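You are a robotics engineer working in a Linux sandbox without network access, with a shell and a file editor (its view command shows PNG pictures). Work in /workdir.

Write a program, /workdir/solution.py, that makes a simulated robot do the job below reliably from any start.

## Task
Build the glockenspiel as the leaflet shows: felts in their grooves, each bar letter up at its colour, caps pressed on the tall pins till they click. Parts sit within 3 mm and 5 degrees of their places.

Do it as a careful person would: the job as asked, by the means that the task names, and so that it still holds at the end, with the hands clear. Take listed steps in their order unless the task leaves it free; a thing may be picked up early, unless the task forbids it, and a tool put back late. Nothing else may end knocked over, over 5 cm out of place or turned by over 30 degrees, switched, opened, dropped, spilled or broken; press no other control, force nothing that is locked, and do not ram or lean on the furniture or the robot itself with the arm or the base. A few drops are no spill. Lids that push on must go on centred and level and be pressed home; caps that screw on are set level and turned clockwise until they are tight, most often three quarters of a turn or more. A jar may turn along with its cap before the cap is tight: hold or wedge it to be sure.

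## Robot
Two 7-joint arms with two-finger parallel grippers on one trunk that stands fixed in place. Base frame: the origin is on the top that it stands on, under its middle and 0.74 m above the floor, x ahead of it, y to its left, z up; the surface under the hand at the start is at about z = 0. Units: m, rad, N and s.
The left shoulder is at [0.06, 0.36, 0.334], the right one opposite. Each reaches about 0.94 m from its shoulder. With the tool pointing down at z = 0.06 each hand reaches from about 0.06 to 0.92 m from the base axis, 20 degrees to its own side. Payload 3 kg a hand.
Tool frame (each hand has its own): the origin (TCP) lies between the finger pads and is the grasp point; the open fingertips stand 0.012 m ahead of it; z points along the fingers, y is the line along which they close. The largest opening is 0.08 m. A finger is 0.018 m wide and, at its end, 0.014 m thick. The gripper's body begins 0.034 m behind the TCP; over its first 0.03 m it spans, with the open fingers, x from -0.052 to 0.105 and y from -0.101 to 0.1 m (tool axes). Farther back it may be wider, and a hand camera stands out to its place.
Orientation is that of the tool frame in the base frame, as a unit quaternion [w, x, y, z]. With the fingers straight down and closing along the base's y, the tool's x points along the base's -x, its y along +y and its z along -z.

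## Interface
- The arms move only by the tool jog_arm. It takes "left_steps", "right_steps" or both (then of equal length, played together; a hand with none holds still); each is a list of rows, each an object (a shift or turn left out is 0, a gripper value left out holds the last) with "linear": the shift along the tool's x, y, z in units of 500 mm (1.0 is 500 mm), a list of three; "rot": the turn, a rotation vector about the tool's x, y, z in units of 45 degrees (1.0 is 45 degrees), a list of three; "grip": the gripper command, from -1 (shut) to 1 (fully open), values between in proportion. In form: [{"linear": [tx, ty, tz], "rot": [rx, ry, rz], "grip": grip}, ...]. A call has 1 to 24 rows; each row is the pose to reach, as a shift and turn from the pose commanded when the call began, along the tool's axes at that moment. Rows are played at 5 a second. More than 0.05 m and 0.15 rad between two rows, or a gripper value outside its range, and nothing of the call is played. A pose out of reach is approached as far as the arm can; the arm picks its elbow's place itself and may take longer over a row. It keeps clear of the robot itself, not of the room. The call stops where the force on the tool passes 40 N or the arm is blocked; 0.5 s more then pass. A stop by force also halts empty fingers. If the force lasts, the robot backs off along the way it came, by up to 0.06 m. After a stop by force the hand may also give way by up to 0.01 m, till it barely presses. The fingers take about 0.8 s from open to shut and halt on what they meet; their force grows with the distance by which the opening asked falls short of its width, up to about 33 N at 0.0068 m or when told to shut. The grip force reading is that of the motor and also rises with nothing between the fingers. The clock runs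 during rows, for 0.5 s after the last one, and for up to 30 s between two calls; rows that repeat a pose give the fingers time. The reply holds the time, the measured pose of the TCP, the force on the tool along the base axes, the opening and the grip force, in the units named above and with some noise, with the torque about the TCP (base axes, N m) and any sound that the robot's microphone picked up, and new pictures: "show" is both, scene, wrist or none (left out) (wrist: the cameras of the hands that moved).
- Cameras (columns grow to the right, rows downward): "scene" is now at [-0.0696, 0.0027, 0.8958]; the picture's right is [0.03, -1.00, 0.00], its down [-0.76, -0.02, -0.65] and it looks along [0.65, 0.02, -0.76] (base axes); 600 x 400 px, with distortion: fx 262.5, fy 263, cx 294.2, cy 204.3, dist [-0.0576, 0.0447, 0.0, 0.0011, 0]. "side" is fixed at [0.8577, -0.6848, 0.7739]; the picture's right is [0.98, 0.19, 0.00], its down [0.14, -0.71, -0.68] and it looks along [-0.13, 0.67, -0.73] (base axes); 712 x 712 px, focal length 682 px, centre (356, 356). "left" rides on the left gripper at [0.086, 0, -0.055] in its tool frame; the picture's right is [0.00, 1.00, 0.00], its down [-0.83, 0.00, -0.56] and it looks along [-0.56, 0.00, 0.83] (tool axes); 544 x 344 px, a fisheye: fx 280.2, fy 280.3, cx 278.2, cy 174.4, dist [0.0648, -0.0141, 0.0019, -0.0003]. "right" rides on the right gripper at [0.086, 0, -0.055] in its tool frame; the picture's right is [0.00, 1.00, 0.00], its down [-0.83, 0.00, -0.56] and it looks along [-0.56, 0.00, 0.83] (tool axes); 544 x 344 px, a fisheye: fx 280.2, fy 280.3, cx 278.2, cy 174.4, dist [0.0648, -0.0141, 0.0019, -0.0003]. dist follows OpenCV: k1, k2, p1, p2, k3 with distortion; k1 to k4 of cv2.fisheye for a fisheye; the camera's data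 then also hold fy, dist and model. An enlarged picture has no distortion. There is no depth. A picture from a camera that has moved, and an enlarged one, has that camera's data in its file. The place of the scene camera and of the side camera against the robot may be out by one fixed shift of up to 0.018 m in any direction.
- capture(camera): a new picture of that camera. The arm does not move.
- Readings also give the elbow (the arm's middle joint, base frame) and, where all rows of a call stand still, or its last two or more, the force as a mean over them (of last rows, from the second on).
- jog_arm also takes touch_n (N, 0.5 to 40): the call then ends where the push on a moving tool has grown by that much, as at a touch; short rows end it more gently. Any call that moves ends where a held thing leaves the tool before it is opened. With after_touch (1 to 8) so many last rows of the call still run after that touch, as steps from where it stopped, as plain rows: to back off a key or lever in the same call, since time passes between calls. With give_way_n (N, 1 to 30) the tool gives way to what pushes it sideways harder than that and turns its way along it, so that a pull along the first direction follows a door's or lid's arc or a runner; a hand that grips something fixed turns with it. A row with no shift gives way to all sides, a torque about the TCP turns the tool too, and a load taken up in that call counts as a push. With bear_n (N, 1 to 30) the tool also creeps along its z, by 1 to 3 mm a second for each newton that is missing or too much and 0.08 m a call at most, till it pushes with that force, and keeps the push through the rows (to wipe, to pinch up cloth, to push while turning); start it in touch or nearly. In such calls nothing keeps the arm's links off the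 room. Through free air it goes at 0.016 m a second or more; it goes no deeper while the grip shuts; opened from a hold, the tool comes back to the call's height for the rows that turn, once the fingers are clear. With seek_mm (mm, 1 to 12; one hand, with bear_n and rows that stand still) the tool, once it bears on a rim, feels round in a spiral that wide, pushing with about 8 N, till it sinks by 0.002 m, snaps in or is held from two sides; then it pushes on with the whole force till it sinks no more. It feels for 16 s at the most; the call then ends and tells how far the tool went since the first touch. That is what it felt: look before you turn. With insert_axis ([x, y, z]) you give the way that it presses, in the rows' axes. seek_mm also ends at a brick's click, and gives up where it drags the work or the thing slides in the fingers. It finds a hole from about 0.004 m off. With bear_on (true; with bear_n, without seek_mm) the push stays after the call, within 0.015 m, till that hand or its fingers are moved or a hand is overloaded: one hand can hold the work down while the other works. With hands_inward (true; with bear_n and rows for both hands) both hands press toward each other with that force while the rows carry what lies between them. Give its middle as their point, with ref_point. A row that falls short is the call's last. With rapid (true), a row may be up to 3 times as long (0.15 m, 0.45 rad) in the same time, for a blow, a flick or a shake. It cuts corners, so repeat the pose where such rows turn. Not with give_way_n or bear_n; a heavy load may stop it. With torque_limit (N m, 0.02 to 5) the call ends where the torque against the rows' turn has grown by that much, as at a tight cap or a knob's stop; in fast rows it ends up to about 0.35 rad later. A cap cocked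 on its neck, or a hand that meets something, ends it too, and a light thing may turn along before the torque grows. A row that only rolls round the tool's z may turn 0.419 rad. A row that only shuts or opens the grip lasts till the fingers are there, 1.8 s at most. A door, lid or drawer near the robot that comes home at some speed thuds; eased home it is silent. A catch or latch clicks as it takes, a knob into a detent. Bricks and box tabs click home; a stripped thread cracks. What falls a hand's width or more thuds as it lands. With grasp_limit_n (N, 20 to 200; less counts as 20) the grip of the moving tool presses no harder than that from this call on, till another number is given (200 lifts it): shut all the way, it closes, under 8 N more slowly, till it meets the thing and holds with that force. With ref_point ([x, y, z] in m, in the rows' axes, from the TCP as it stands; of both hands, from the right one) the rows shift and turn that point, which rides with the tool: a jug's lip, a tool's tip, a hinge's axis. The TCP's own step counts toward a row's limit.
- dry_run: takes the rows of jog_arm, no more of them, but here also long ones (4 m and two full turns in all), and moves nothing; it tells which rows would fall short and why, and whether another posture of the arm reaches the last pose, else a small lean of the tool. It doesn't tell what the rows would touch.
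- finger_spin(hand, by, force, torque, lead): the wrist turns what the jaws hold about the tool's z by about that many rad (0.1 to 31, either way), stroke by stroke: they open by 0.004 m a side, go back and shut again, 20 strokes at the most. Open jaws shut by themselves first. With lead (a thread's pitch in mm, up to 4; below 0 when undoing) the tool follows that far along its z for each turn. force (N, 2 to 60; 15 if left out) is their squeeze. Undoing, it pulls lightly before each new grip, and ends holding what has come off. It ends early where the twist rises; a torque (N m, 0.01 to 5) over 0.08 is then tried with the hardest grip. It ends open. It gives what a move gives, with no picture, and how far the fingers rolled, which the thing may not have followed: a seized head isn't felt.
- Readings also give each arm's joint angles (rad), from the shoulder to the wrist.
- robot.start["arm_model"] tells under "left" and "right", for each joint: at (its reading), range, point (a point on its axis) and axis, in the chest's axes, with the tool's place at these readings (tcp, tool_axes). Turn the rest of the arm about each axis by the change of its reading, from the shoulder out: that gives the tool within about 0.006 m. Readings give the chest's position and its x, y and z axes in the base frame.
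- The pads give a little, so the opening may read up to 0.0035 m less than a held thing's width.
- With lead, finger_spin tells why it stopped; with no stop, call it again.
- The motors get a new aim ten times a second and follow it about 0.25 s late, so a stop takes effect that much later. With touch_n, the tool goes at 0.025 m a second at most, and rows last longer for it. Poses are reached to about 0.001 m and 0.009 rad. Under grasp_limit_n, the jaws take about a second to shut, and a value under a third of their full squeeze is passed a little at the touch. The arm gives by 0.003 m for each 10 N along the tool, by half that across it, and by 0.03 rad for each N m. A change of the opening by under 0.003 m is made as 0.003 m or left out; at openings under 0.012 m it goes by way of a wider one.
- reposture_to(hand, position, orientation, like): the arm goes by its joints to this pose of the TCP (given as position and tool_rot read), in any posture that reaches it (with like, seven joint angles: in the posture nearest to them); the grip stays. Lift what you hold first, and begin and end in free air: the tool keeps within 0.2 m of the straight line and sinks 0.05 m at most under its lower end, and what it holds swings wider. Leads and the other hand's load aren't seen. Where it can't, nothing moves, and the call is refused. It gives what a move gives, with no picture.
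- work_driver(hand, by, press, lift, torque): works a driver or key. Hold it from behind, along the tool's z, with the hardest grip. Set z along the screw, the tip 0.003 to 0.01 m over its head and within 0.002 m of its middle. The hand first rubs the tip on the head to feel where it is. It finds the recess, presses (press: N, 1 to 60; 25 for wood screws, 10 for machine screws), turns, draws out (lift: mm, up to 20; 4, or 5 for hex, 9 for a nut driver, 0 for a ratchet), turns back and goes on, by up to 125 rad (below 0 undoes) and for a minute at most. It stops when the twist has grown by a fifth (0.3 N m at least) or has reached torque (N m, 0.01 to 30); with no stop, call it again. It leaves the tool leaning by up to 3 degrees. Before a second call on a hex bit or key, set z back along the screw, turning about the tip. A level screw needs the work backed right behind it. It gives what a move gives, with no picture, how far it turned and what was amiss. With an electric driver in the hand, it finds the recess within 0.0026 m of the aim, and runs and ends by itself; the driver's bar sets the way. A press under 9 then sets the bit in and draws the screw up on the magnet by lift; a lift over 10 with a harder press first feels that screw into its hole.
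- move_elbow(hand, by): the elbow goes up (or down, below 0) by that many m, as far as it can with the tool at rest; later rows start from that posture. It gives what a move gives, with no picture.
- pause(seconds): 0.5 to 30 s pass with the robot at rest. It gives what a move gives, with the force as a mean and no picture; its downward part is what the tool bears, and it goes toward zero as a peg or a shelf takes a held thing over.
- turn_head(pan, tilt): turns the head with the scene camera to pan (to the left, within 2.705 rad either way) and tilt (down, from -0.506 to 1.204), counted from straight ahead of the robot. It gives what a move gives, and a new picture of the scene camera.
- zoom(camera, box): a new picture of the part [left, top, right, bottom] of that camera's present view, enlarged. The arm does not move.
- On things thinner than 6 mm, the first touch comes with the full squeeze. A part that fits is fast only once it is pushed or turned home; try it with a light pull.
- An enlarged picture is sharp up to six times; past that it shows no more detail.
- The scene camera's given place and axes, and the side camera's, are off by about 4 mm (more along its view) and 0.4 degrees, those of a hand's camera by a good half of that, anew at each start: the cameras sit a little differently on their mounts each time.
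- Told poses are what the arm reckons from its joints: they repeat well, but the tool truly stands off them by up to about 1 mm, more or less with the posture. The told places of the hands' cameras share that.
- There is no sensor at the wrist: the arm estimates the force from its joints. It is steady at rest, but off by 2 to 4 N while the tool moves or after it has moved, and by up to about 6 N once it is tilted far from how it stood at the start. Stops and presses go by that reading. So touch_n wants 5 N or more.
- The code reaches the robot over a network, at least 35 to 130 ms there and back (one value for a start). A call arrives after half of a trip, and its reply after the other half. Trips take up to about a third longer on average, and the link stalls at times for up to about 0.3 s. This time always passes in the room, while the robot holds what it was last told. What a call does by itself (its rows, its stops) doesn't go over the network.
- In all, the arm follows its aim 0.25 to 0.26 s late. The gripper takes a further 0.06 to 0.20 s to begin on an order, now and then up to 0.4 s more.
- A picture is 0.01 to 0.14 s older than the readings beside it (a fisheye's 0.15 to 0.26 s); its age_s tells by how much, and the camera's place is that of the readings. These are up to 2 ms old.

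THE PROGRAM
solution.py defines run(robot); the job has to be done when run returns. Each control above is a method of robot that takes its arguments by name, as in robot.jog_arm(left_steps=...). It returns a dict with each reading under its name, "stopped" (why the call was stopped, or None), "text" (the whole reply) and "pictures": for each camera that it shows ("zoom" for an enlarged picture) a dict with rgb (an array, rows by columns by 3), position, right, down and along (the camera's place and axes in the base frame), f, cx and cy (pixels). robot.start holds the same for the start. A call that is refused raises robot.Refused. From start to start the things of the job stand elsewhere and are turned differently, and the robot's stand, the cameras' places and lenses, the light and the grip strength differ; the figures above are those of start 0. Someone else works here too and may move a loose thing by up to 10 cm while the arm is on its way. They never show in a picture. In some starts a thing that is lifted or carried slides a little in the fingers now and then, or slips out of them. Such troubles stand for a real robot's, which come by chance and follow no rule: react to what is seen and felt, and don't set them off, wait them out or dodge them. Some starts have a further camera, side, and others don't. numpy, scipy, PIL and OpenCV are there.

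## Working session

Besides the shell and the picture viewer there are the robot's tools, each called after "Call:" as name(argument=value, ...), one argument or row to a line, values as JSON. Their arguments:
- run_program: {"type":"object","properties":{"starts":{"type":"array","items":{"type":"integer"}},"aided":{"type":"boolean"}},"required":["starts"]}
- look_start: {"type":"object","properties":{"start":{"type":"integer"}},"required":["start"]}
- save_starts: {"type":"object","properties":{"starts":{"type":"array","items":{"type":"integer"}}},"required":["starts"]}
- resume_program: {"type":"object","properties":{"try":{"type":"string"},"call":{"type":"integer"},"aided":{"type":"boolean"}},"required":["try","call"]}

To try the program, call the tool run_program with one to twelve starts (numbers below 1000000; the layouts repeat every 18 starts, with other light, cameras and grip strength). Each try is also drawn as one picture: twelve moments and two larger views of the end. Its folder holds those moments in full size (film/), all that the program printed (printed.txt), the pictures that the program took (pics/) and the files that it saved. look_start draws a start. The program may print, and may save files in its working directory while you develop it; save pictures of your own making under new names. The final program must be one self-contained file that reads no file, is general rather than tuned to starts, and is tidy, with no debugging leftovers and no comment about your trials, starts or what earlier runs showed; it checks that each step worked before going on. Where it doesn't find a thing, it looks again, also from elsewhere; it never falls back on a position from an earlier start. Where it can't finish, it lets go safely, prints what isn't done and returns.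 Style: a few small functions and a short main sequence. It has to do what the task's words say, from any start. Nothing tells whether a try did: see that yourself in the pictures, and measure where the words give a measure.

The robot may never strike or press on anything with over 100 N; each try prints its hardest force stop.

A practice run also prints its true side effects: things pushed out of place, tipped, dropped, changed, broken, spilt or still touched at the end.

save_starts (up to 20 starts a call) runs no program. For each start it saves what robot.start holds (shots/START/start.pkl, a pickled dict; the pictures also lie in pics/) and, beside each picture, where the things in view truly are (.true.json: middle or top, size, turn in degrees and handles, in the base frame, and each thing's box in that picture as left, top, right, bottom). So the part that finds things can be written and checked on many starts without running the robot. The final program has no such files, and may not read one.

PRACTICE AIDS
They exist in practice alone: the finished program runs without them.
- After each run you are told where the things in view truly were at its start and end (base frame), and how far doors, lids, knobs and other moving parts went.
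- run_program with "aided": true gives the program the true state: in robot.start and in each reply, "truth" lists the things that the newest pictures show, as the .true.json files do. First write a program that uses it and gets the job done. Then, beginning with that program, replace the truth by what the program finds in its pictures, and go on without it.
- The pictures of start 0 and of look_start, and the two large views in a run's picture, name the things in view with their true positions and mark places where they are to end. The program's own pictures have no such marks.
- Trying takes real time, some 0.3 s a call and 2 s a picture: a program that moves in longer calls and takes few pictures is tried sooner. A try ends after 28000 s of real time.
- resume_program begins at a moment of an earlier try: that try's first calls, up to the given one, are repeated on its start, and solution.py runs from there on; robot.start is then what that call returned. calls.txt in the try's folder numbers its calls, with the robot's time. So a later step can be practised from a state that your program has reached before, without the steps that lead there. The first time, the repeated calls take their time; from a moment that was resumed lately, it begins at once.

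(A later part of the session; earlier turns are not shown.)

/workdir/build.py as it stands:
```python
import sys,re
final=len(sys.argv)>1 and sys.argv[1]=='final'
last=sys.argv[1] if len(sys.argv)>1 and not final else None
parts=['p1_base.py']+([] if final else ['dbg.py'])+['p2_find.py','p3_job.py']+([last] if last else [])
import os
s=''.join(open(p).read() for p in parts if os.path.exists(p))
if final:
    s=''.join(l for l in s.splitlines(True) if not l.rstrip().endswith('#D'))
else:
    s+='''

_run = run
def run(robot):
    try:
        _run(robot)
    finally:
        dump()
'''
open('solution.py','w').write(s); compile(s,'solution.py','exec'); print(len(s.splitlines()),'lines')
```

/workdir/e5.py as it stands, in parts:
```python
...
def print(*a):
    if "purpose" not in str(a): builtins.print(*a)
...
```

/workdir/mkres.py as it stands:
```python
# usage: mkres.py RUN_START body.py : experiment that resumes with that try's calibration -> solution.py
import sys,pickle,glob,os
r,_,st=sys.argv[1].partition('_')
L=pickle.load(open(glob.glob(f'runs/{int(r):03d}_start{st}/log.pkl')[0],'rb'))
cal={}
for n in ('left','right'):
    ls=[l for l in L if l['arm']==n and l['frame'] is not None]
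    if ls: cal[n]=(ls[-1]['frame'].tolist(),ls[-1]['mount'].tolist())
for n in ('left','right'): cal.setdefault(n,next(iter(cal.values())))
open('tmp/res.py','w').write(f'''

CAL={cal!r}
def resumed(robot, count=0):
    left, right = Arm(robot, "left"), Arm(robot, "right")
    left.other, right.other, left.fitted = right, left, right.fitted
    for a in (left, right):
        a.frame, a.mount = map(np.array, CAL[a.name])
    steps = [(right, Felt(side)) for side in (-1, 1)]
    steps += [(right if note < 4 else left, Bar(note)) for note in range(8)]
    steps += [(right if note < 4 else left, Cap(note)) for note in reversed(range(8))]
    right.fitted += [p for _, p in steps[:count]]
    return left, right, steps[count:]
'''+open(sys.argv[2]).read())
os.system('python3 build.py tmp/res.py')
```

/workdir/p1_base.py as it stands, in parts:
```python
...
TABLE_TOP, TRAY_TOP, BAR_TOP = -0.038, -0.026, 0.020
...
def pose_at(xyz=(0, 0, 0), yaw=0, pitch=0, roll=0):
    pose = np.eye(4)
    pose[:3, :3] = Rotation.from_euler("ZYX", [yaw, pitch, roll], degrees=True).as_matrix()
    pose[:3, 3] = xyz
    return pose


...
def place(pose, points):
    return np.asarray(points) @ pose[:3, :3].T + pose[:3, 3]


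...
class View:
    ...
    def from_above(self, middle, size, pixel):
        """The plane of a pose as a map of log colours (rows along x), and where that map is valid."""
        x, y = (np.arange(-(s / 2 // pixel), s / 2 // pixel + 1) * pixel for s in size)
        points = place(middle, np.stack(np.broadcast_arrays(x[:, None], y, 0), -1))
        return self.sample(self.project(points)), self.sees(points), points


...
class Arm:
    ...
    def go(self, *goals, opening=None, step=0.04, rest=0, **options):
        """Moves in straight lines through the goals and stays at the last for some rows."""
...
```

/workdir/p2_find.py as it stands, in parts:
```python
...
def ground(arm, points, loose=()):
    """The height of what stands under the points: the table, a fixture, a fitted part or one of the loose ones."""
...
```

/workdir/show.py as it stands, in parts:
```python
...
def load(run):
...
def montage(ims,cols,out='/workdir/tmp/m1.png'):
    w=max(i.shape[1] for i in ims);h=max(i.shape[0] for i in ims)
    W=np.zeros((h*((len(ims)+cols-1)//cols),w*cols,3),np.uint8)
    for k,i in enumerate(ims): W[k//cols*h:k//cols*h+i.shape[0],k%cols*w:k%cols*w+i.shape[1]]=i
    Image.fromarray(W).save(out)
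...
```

```bash
cd /workdir && python3 tr.py 14_2 "bar low C" | cut -c1-170 | grep -v "fit bar[1-3]" | sed -n 5,22p;  python3 tr.py 14_4 "bar low C" "bar F" "bar A"| cut -c1-170 | grep -E "^bar|plan|nudge|MISSED|TOUCH|fit fbar|fit bar[035] .* 0.[6-9].$"
```

```text
 fit bar0 [30] (575.3 -288.9 27.4 | 90.01 0.00 180.00) 0.30
 fit bar0 [30] (685.2 -282.0 25.4 | 89.90 0.00 0.00) 0.33
 fit bar0 [30] (521.7 -243.3 18.8 | 89.81 0.00 180.00) 0.31
 fit bar0 [30] (520.9 -221.9 28.4 | 89.72 0.00 180.00) 0.31
 fit bar0 [31] (630.7 -281.5 24.1 | 89.89 0.20 -0.22) 0.86
  plan (-1.58, '(630.7 -281.4 33.4 | 89.89 0.20 0.00)', (0, 0, 0, 0.0, 5.7, 0.016))
  held (0.0 -0.0 -9.3 | -0.00 0.00 -0.22) w 0.0232 roll 0
DROP 0.7742 (604.7 -153.6 100.9 | 20.39 -0.02 0.11)
MISSED dropped on purpose
 fit bar0 [32] (611.5 -174.7 20.7 | -0.25 0.00 0.00) 0.58
 fit bar0 [32] (520.3 -283.8 20.7 | 89.87 0.00 0.00) 0.61
 fit bar0 [32] (687.9 -285.8 20.2 | 89.98 0.00 0.00) 0.33
 fit bar0 [32] (686.6 -249.4 22.8 | 89.96 0.00 180.00) 0.35
 fit bar0 [32] (520.6 -244.3 21.6 | 89.80 0.00 -180.00) 0.38
 fit bar0 [32] (700.7 248.2 20.4 | 7.40 0.00 0.00) 0.32
 fit bar0 [32] (621.6 238.6 22.0 | 1.54 0.00 180.00) 0.31
 fit bar0 [33] (520.9 -282.1 23.3 | 89.86 0.82 -0.06) 0.53
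 fit bar0 [34] (611.5 -175.0 18.8 | -0.15 -1.09 0.06) 0.45
bar low C
 fit bar3 [45] (576.3 -280.5 23.4 | 89.99 0.00 0.00) 0.74
 fit bar0 [45] (631.3 -280.6 22.8 | 89.90 0.00 0.00) 0.79
 fit bar0 [46] (630.8 -280.4 23.9 | 89.94 0.20 -0.09) 0.88
  plan (-1.59, '(630.8 -280.3 33.2 | 89.94 0.20 -0.00)', (0, 0, 0, 0.0, 5.7, 0.016))
MISSED dropped on purpose
 fit bar3 [47] (576.4 -282.8 20.0 | 89.78 0.00 0.00) 0.78
 fit bar0 [47] (612.0 -180.9 15.0 | 0.60 0.00 0.00) 0.76
 fit bar0 [47] (520.2 -282.4 20.5 | 90.02 0.00 0.00) 0.60
 fit bar0 [48] (612.4 -180.2 14.5 | 0.45 0.08 -0.00) 0.72
  plan (32.6, '(686.9 -177.7 31.6 | 0.45 0.08 -12.00)', (0, 74, -12, 8.2, -5.1, 0.016))
  nudge 3.282 (500.9 -181.0 24.9 | 90.45 0.00 0.00) (547.9 -180.7 24.8 | 90.45 0.00 0.00)
   . 392.6 r (506.0 -181.7 24.0 | 90.49 -0.16 0.16) e[-0.69 41.97 -0.76] w 0 E 0.58 F [1.1, 0.8, -1.4] {'touch_n': 7} !! / stopped in row 3: TOUCH
MISSED there was no room for the fingers, so it was pushed along
 fit bar3 [49] (576.2 -281.0 23.3 | 89.94 0.00 0.00) 0.77
 fit bar0 [49] (610.6 -180.6 18.0 | 0.07 0.00 0.00) 0.76
 fit bar0 [49] (525.2 -309.3 19.5 | 90.40 0.00 0.00) 0.62
 fit bar0 [50] (611.9 -180.1 14.9 | 0.46 0.22 0.21) 0.76
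  plan (33.18, '(686.4 -177.6 32.4 | 0.46 0.22 -12.00)', (0, 74, -12, 8.7, -5.6, 0.016))
  nudge 3.511 (723.4 -179.2 24.8 | -89.54 0.00 0.00) (676.4 -179.6 25.0 | -89.54 0.00 0.00)
   . 414.2 r (723.3 -179.5 37.6 | -89.68 0.24 0.08) e[0.27 -0.09 12.77] w 0 E 0.49 F [0.7, -1.5, -0.5] {'touch_n': 7} !! / stopped in row 7: TOUCH
MISSED there was no room for the fingers, so it was pushed along
 fit bar0 [52] (612.5 -180.3 14.6 | 0.40 0.23 0.22) 0.77
  plan (32.6, '(687.0 -177.8 31.5 | 0.40 0.23 -12.00)', (0, 74, -12, 8.1, -5.0, 0.016))
  nudge 4.273 (724.0 -179.5 24.8 | 0.40 0.00 0.00) (677.0 -179.8 25.0 | 0.40 0.00 0.00)
   . 432.1 r (724.4 -179.1 37.2 | 0.11 -0.11 -0.34) e[0.43 0.40 12.39] w 0 E 0.48 F [-0.7, -0.6, 1.5] {'touch_n': 7} !! / stopped in row 8: TOUCH
MISSED there was no room for the fingers, so it was pushed along
 fit bar0 [54] (612.1 -180.1 15.2 | 0.43 0.42 0.17) 0.80
  plan (34.36, '(686.7 -177.6 33.6 | 0.43 0.42 -12.00)', (0, 74, -12, 9.9, -6.8, 0.016))
  nudge 12.8 (500.7 -180.9 26.0 | 90.43 0.00 0.00) (547.7 -180.6 25.6 | 90.43 0.00 0.00)
MISSED there was no room for the fingers, so it was pushed along
 fit bar3 [55] (576.9 -282.0 20.6 | 89.76 0.00 0.00) 0.78
 fit bar0 [55] (645.4 -180.5 19.4 | 0.38 0.00 0.00) 0.80
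 fit bar0 [55] (524.6 -309.4 19.6 | 90.33 0.00 0.00) 0.61
 fit bar0 [56] (647.6 -180.4 14.7 | 0.50 0.27 -0.13) 0.77
  plan (1.04, '(710.7 -179.9 23.8 | 0.50 0.27 -0.00)', (0, 63, 0, 0.2, 5.5, 0.016))
   . 477.3 r (631.1 -217.4 33.0 | 90.16 0.16 0.00) e[0.21 -0.19 1.51] w 0.0231 E 0.52 F [-0.6, -1.0, 1.1] {'touch_n': 6} !! / stopped in row 9: TOUCH
 fit bar3 [57] (575.7 -280.2 24.3 | 89.95 0.00 0.00) 0.67
 fit bar0 [57] (631.2 -279.7 23.5 | 90.03 0.00 0.00) 0.79
 fit bar0 [58] (630.7 -279.9 23.8 | 90.06 0.22 -0.01) 0.89
  plan (-1.6, '(630.7 -279.9 33.1 | 90.06 0.22 0.00)', (0, 0, 0, 0.0, 5.7, 0.016))
 fit bar0 [59] (596.2 -116.9 83.3 | -0.26 -1.02 -0.02) 0.76
 fit bar0 [60] (596.0 -116.9 55.2 | 0.21 0.42 -0.08) 0.74
bar F
 fit bar3 [80] (576.3 -280.7 23.7 | 89.98 0.00 0.00) 0.76
 fit bar3 [81] (575.4 -280.3 23.4 | 89.94 0.20 -0.25) 0.89
  plan (-1.58, '(575.4 -280.3 32.7 | 89.94 0.20 0.00)', (0, 0, 0, 0.0, 5.6, 0.016))
MISSED dropped on purpose
 fit bar3 [82] (616.1 -186.5 14.9 | 4.41 0.00 0.00) 0.72
 fit fbar3 [84, 85] (607.3 -181.3 52.3 | -0.04 0.05 125.09) 0.36
 fit bar3 [86] (552.7 -192.4 15.5 | 4.41 0.00 0.00) 0.63
 fit bar3 [87] (553.1 -192.5 14.4 | 4.36 0.15 -0.04) 0.80
  plan (1.74, '(509.8 -195.8 24.1 | 4.36 0.15 0.00)', (0, -43, 0, 0.2, 5.5, 0.007))
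   . 716.3 r (509.8 -195.5 32.7 | 4.36 0.00 -0.11) e[-0.01 0.24 8.65] w 0.0309 E 0.59 F [-0.1, -0.6, 1.0] {'touch_n': 7} !! / stopped in row 7: TOUCH
MISSED the fingers met something on their way
 fit bar3 [88] (550.6 -192.9 20.8 | 4.38 0.00 0.00) 0.70
 fit bar3 [89] (553.0 -192.5 14.6 | 4.36 0.25 0.09) 0.82
  plan (1.94, '(490.5 -197.3 24.2 | 4.36 0.25 0.00)', (0, -63, 0, 0.0, 5.7, 0.007))
   . 737.1 r (575.1 -343.1 33.4 | 90.41 -0.32 -0.16) e[0.17 0.22 2.12] w 0.0228 E 0.57 F [-1.0, -1.0, -1.3] {'touch_n': 6} !! / stopped in row 9: TOUCH
 fit bar3 [90] (575.2 -280.8 23.9 | 90.27 0.00 0.00) 0.63
 fit bar3 [91] (574.2 -280.1 23.5 | 90.29 0.06 -0.16) 0.88
  plan (-1.58, '(574.2 -280.1 32.8 | 90.29 0.06 0.00)', (0, 0, 0, 0.0, 5.7, 0.016))
 fit bar3 [92] (596.9 -9.4 83.5 | 0.06 -0.31 0.06) 0.81
 fit bar3 [93] (595.4 -8.4 55.2 | -0.04 0.45 0.06) 0.81
bar A
 fit bar5 [100] (519.4 299.7 24.8 | 89.99 0.00 0.00) 0.62
 fit bar5 [101] (518.8 300.4 23.0 | 89.89 -0.12 -0.21) 0.79
  plan (-1.58, '(518.8 300.3 32.3 | 89.89 -0.12 0.00)', (0, 0, 0, 0.0, 5.7, 0.016))
MISSED dropped on purpose
 fit fbar5 [104, 105] (531.5 263.9 23.5 | 75.85 6.76 -2.19) 0.74
  plan (-1.58, '(531.5 265.1 32.7 | 75.85 6.76 -2.00)', (0, 0, -2, 0.0, 5.7, 0.016))
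   . 866.5 l (531.9 264.4 38.7 | 75.95 6.74 -2.30) e[-1.20 -0.82 5.81] w 0.0399 E 0.59 F [1.1, 1.0, 1.7] {'touch_n': 7} !! / stopped in row 8: TOUCH
MISSED the fingers met something on their way
 fit fbar5 [108, 109] (531.5 264.1 23.2 | 75.90 6.78 -2.07) 0.76
  plan (0.27, '(528.4 253.1 34.1 | 75.90 6.78 -2.00)', (0, -13, -2, 0.1, 5.6, 0.007))
 fit bar5 [110] (594.2 63.7 84.8 | -0.07 -0.30 -0.10) 0.71
   . 912.9 l (581.3 64.2 70.2 | -0.23 0.34 0.11) e[-0.38 0.33 -0.54] w 0.0228 E 0.56 F [1.9, 1.0, 0.2] {'touch_n': 6} !! / stopped in row 10: TOUCH
 fit bar5 [111] (593.5 64.2 55.2 | -0.40 0.14 -0.17) 0.71
```

```bash
cd /workdir && python3 tr.py 14_2 "bar low C" -m | cut -c1-170 | grep -v "fit bar[1-3]" | grep -B12 -A3 "met something" | grep -v "^  scores\|off seat" | cut -c1-140; cat > t21.py <<'E'
import sys,re,glob
run,n,z=sys.argv[1],[int(a) for a in sys.argv[3:]],float(sys.argv[2])
sys.argv=['x']
exec(open('show.py').read().split("if __name__")[0])
L,view=load(run); ims=[]
for k in n:
    v=view(k); fr=v.info['frame']; side=np.sign(place(inv(fr),v.hand[:3,3])[1])
    log,seen,pts=v.from_above(fr@pose_at((0,0.23*side,TRAY_TOP+z/1000)),(0.28,0.28),0.0005)
    im=np.uint8(255*np.clip((np.exp(log)-6)/255,0,1)**0.7); im=np.ascontiguousarray(im)
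    loc=place(inv(fr),pts); class_=type('A',(),dict(frame=fr,fitted=[]))
    g=ground(class_,pts); e=(np.abs(cv2.Laplacian(g,-1))>1e-4)&(g==cv2.dilate(g,np.ones((3,3))))
    im[e&((np.indices(e.shape).sum(0)%4)==0)]=(0,255,0); ims.append(im)
montage(ims,len(ims))
E
python3 t21.py 14_2 9 32 37 38
```

```text
 fit bar0 [37] (686.4 -283.0 22.8 | 89.65 0.00 0.00) 0.36
 fit bar0 [37] (563.3 -179.5 21.8 | -0.40 0.00 0.00) 0.68
 fit bar0 [37] (628.1 -228.0 23.0 | -0.37 0.00 180.00) 0.31
   . 304.3 r (562.8 -180.1 86.1 | -0.69 0.34 -0.00) e[-0.46 -0.62 -0.01] w 0.04 E 0.58 F [1.2, -3.0, 2.3]  
 fit bar0 [38] (563.7 -179.3 14.4 | -0.07 -0.10 0.06) 0.75
  plan (1.31, '(500.7 -179.2 24.4 | -0.07 -0.10 -0.00)', (0, -63, 0, 0.8, 4.9, 0.016))
   . 305.6 r (562.9 -179.7 101.1 | -0.69 0.34 -0.00) e[-0.00 0.10 0.52] w 0.04 E 0.59 F [0.9, -2.2, -1.1]  
   . 307.3 r (501.1 -179.7 59.0 | 0.23 -0.34 -0.12) e[0.46 -0.43 -0.40] w 0.04 E 0.59 F [1.6, -1.5, 0.6]  
   . 309.2 r (501.2 -178.5 33.6 | -0.34 -0.34 -0.11) e[0.58 0.77 9.20] w 0.04 E 0.58 F [1.2, -1.3, 0.8] {'touch_n': 7} !! / stopped in row 7
   . 310.7 r (500.5 -176.9 54.2 | -0.34 -0.34 -0.11) e[-0.59 1.55 0.61] w 0.04 E 0.59 F [0.5, -1.7, 0.2]  
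MISSED the fingers met something on their way
   . 311.8 r (500.9 -177.3 100.3 | -0.34 -0.34 -0.11) e[0.40 -0.40 -0.28] w 0.04 E 0.62 F [0.9, -2.0, 0.5]  
   . 315.1 r (529.9 -177.9 258.3 | 0.01 7.68 0.12) e[-0.55 -0.96 -0.36] w 0.0801 E 0.65 F [0.7, -0.2, -0.5]  
 fit bar0 [39] (561.7 -179.7 19.9 | -0.00 0.00 0.00) 0.77
```

View /workdir/tmp/m1.png

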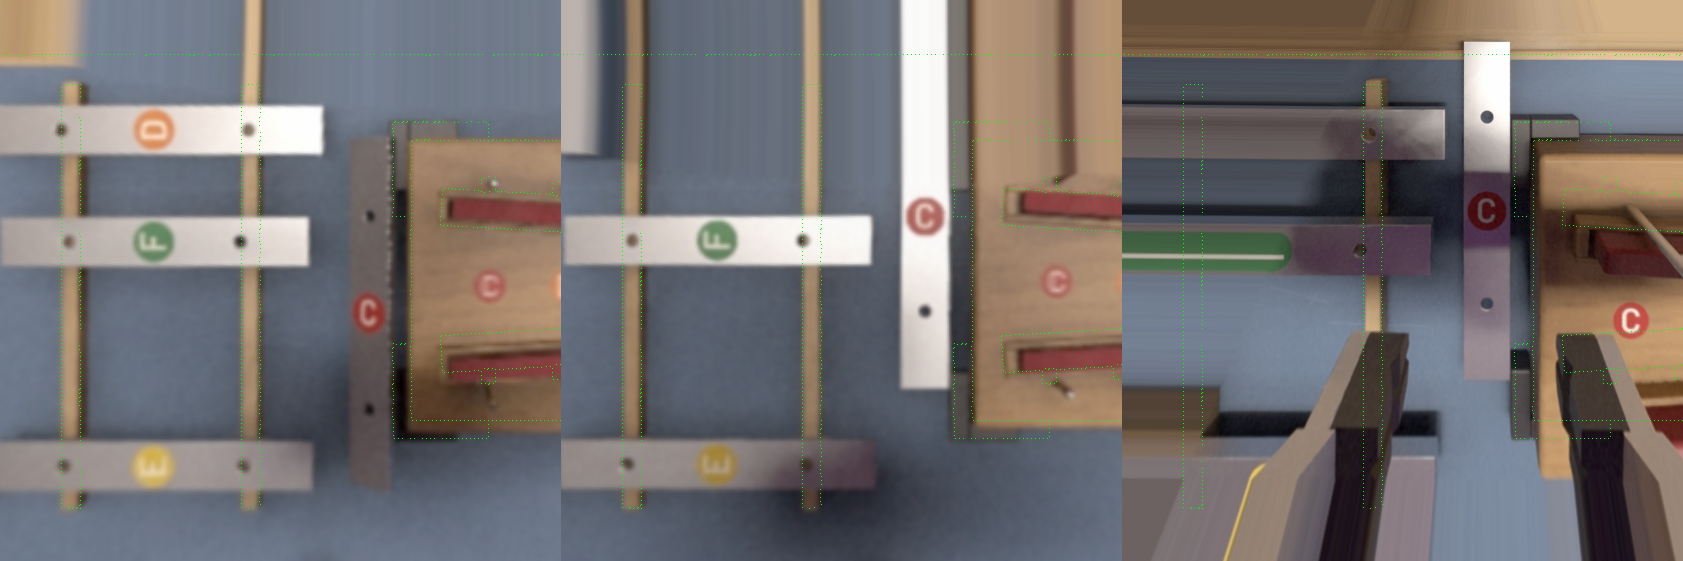

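```bash
cd /workdir && python3 - <<'E'
from PIL import Image
import glob,json,numpy as np
a=Image.open('start0/pics/000_side.png').convert('RGB'); b=Image.open('start0/pics/000_scene.png').convert('RGB')
print(a.size,b.size)
W=Image.new('RGB',(1500,700))
W.paste(a.crop((0,0,356,356)).resize((700,700),Image.LANCZOS),(0,0))
W.paste(b.crop((60,80,260,255)).resize((800,700),Image.LANCZOS),(700,0))
W.save('tmp/m1.png')
E
ls runs/014_start2 runs/014_start2/film | head -30
```

```text
(712, 712) (600, 400)
runs/014_start2:
calls.txt
film
film.png
log.pkl
pics
printed.txt
solution.py
trace.txt

runs/014_start2/film:
00_0s.png
01_44s.png
02_70s.png
03_109s.png
04_140s.png
05_208s.png
06_264s.png
07_365s.png
08_453s.png
09_620s.png
10_725s.png
11_828s.png
```

View /workdir/tmp/m1.png

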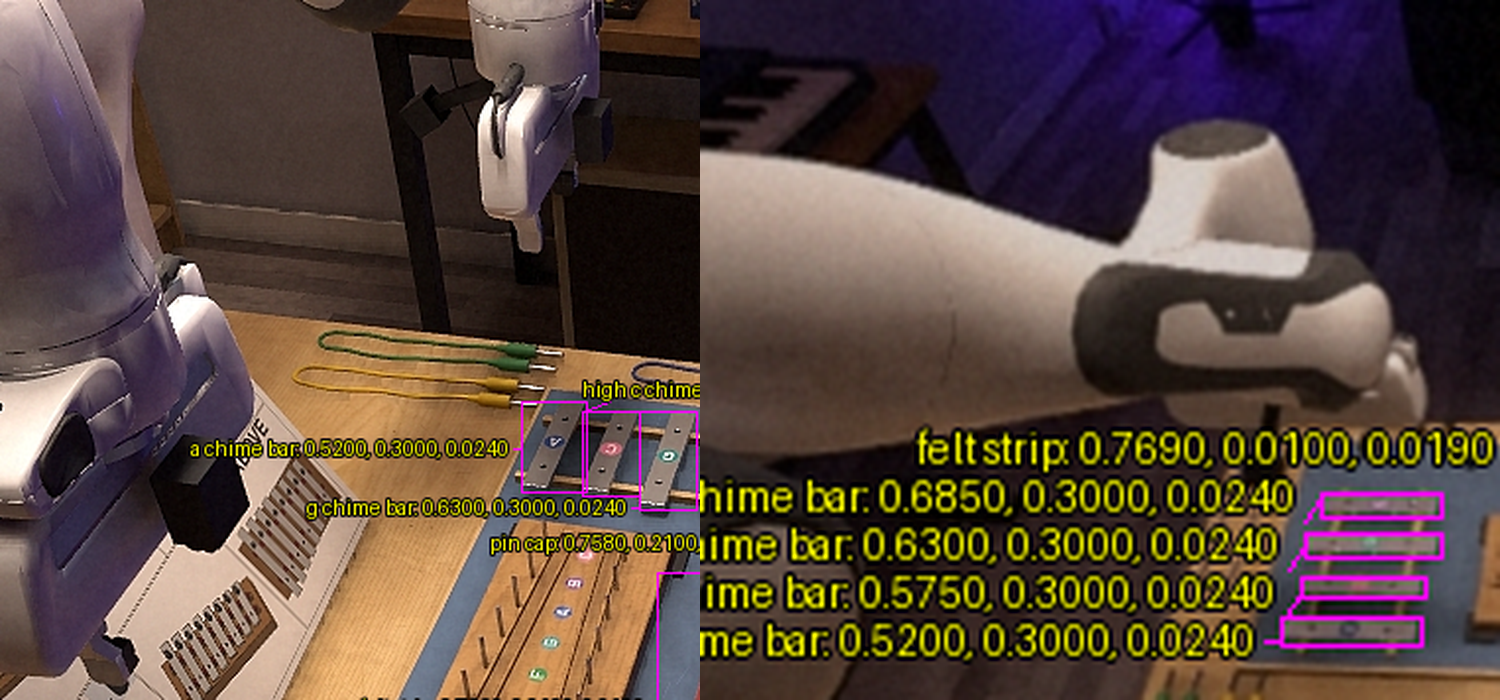

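```bash
cd /workdir && grep -n "" runs/014_start10/calls.txt | awk 'NR>=88 && NR<=98' | cut -c1-150; ls runs/014_start10/film; ls shots | tr '\n' ' '; ls shots/10/pics; python3 - <<'E'
from PIL import Image
import glob
fs=sorted(glob.glob('/workdir/runs/014_start10/film/*.png'))
ims=[Image.open(f).convert('RGB') for f in fs]
print(ims[0].size)
E
```

```text
88:88 180.9 s jog_arm
89:89 181.6 s jog_arm
90:90 182.6 s jog_arm
91:91 187.2 s jog_arm
92:92 189.5 s jog_arm
93:93 189.6 s capture
94:94 192.9 s jog_arm
95:95 193.0 s capture
96:96 195.9 s jog_arm
97:97 196.0 s capture
98:98 200.6 s jog_arm
00_0s.png
01_23s.png
02_53s.png
03_73s.png
04_91s.png
05_117s.png
06_138s.png
07_175s.png
08_216s.png
09_257s.png
10_327s.png
11_366s.png
0 1 10 11 12 13 14 15 16 17 2 3 4 5 6 7 8 9 000_left.json
000_left.png
000_left.true.json
000_right.json
000_right.png
000_right.true.json
000_scene.json
000_scene.png
000_scene.true.json
000_side.json
000_side.png
000_side.true.json
(640, 400)
```

```bash
cd /workdir && cat > tmp/b1.py <<'E'
def run(robot):
    left, right, steps = resumed(robot)
    r=robot.start; print(r['right_position'], r['right_elbow'], r['right_joint angles'])
    robot.capture(camera='scene')
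    try: robot.capture(camera='side')
    except Exception as e: print(e)
    robot.zoom(camera='scene', box=[250,200,550,400])
    left.go(pose_at((0.55,0.25,0.32),-140,-25), rest=3)
    robot.capture(camera='left')
    left.go(pose_at((0.55,0.15,0.30),-130,-50), rest=3)
    robot.capture(camera='left')
E
python3 mkres.py 14_10 tmp/b1.py
```

```text
1297 lines
```

Call:
resume_program(
  try="014_start10",
  call=88,
)

```text
start 10: the program ran to its end; ended at 191 s after 8 calls; force stops 0; side effects: gl leaflet is still touched; picture: runs/015_start10/film.png
truly, at the start (base frame, m): felt strip middle [0.772, -0.04, 0.019], turned 90.0 degrees; felt strip middle [0.819, -0.04, 0.019], turned 90.0 degrees; low c chime bar middle [0.68, -0.33, 0.024], turned -180.0 degrees; d chime bar middle [0.57, -0.33, 0.024], turned -180.0 degrees; e chime bar middle [0.735, -0.33, 0.024], turned 180.0 degrees; f chime bar middle [0.625, -0.33, 0.024], turned -180.0 degrees; g chime bar middle [0.68, 0.25, 0.024], turned -180.0 degrees; a chime bar middle [0.57, 0.25, 0.024], turned -180.0 degrees; b chime bar middle [0.735, 0.25, 0.024], turned -180.0 degrees; high c chime bar middle [0.625, 0.25, 0.024], turned -180.0 degrees; pin cap middle [0.769, -0.259, 0.019], turned 166.0 degrees; pin cap middle [0.775, -0.316, 0.019], turned 164.0 degrees; pin cap middle [0.841, -0.35, 0.019], turned -99.0 degrees; pin cap middle [0.817, -0.419, 0.019], turned 147.0 degrees; pin cap middle [0.848, 0.178, 0.019], turned -98.0 degrees; pin cap middle [0.808, 0.21, 0.021], turned -90.0 degrees
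truly, at the end (base frame, m): felt strip middle [0.616, -0.04, 0.045], turned 87.0 degrees; felt strip middle [0.738, -0.042, 0.017], turned 90.0 degrees; low c chime bar middle [0.68, -0.33, 0.024], turned 180.0 degrees; d chime bar middle [0.57, -0.33, 0.024], turned 180.0 degrees; e chime bar middle [0.735, -0.33, 0.024], turned 180.0 degrees; f chime bar middle [0.625, -0.33, 0.024], turned 180.0 degrees; g chime bar middle [0.68, 0.25, 0.024], turned 180.0 degrees; a chime bar middle [0.57, 0.25, 0.024], turned 180.0 degrees; b chime bar middle [0.735, 0.25, 0.024], turned 180.0 degrees; high c chime bar middle [0.625, 0.25, 0.024], turned 180.0 degrees; pin cap middle [0.768, -0.262, 0.019], turned -105.0 degrees; pin cap middle [0.774, -0.32, 0.019], turned -107.0 degrees; pin cap middle [0.838, -0.35, 0.019], turned 175.0 degrees; pin cap middle [0.815, -0.422, 0.019], turned -124.0 degrees; pin cap middle [0.845, 0.178, 0.019], turned 176.0 degrees; pin cap middle [0.808, 0.21, 0.021], turned -90.0 degrees
[0.7448, 0.1254, 0.0603] [0.351, -0.2121, 0.3469] [0.333, 1.318, 0.583, 0.859, -0.721, 0.824, -2.281]
```

```bash
cd /workdir && ls runs/015_start10/pics | grep png; python3 - <<'E'
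from PIL import Image
import glob
fs=[f for f in sorted(glob.glob('/workdir/runs/015_start10/pics/*.png')) if '/000_' not in f]
W=Image.new('RGB',(1312,1100))
pos=[(0,0),(600,0),(0,400),(600,712),(0,760)]
for f,p in zip(fs,pos):
    im=Image.open(f).convert('RGB'); print(f,im.size)
    if 'zoom' in f: im=im.resize((540,360))
    W.paste(im,p)
W.save('/workdir/tmp/m1.png')
E
```

```text
114_scene.png
115_side.png
116_zoom.png
119_left.png
122_left.png
/workdir/runs/015_start10/pics/114_scene.png (600, 400)
/workdir/runs/015_start10/pics/115_side.png (712, 712)
/workdir/runs/015_start10/pics/116_zoom.png (600, 396)
/workdir/runs/015_start10/pics/119_left.png (544, 344)
/workdir/runs/015_start10/pics/122_left.png (544, 344)
```

View /workdir/tmp/m1.png

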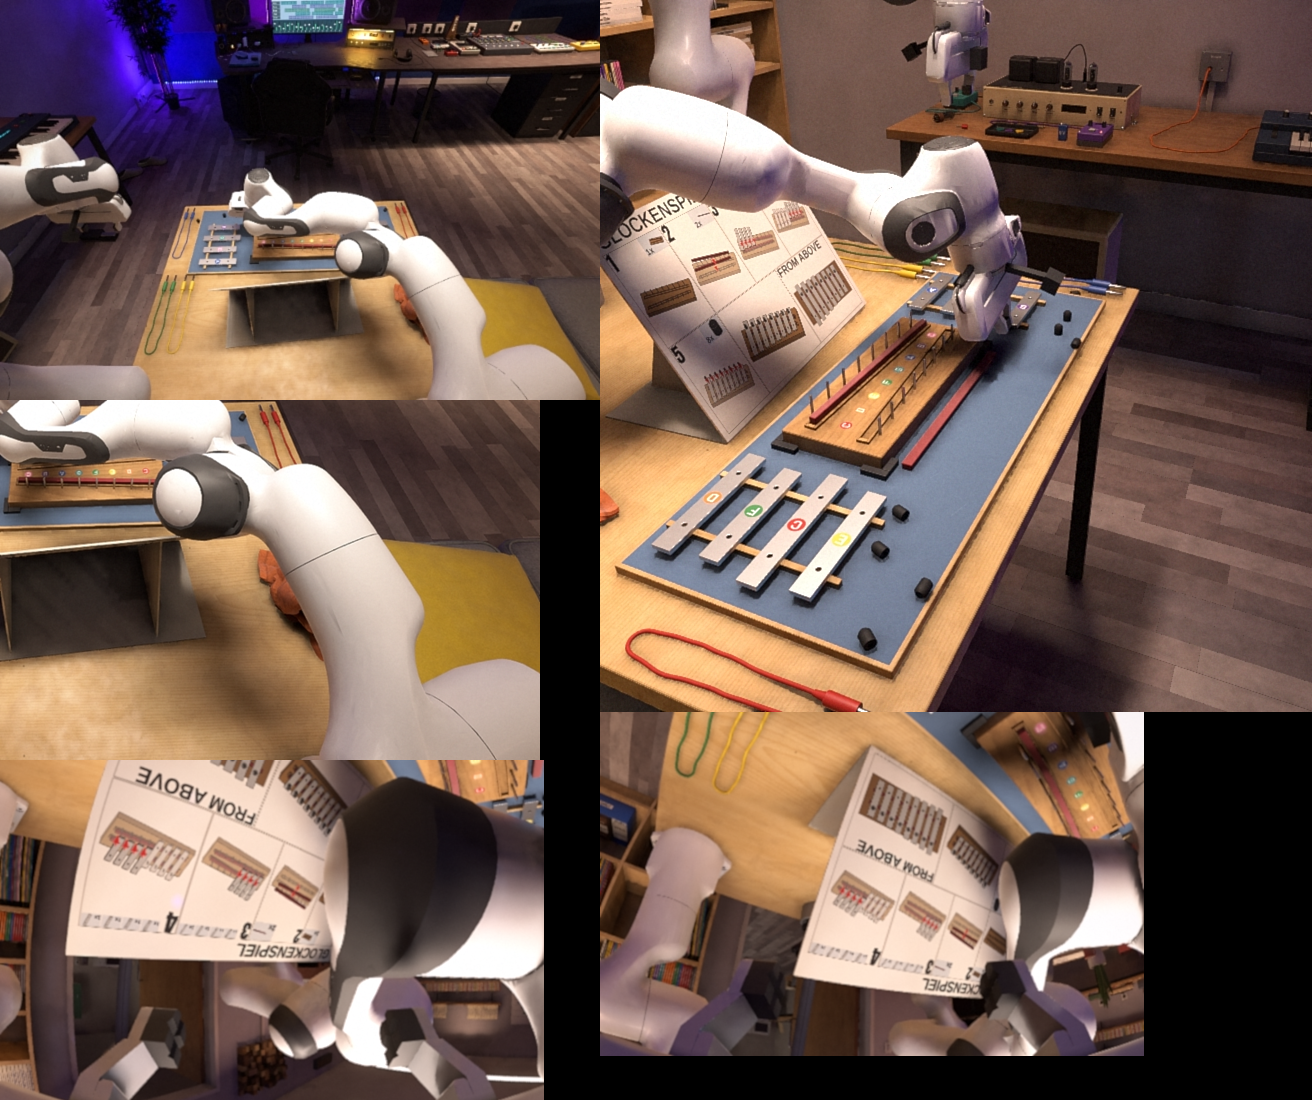

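```bash
cd /workdir && python3 show.py 14_1 1 0.8 30 && cp tmp/m1.png tmp/m2.png && python3 show.py 14_5 4 0.8 175 176 44 45 && python3 - <<'E'
from PIL import Image
a=Image.open('/workdir/tmp/m2.png');b=Image.open('/workdir/tmp/m1.png')
W=Image.new('RGB',(a.width*3,a.height*2));W.paste(a,(0,0));W.paste(b.crop((0,0,2*a.width,a.height)),(a.width,0));W.paste(b.crop((2*a.width,0,4*a.width,a.height)),(0,a.height));W.save('/workdir/tmp/m1.png')
E
```

```text
(no output)
```

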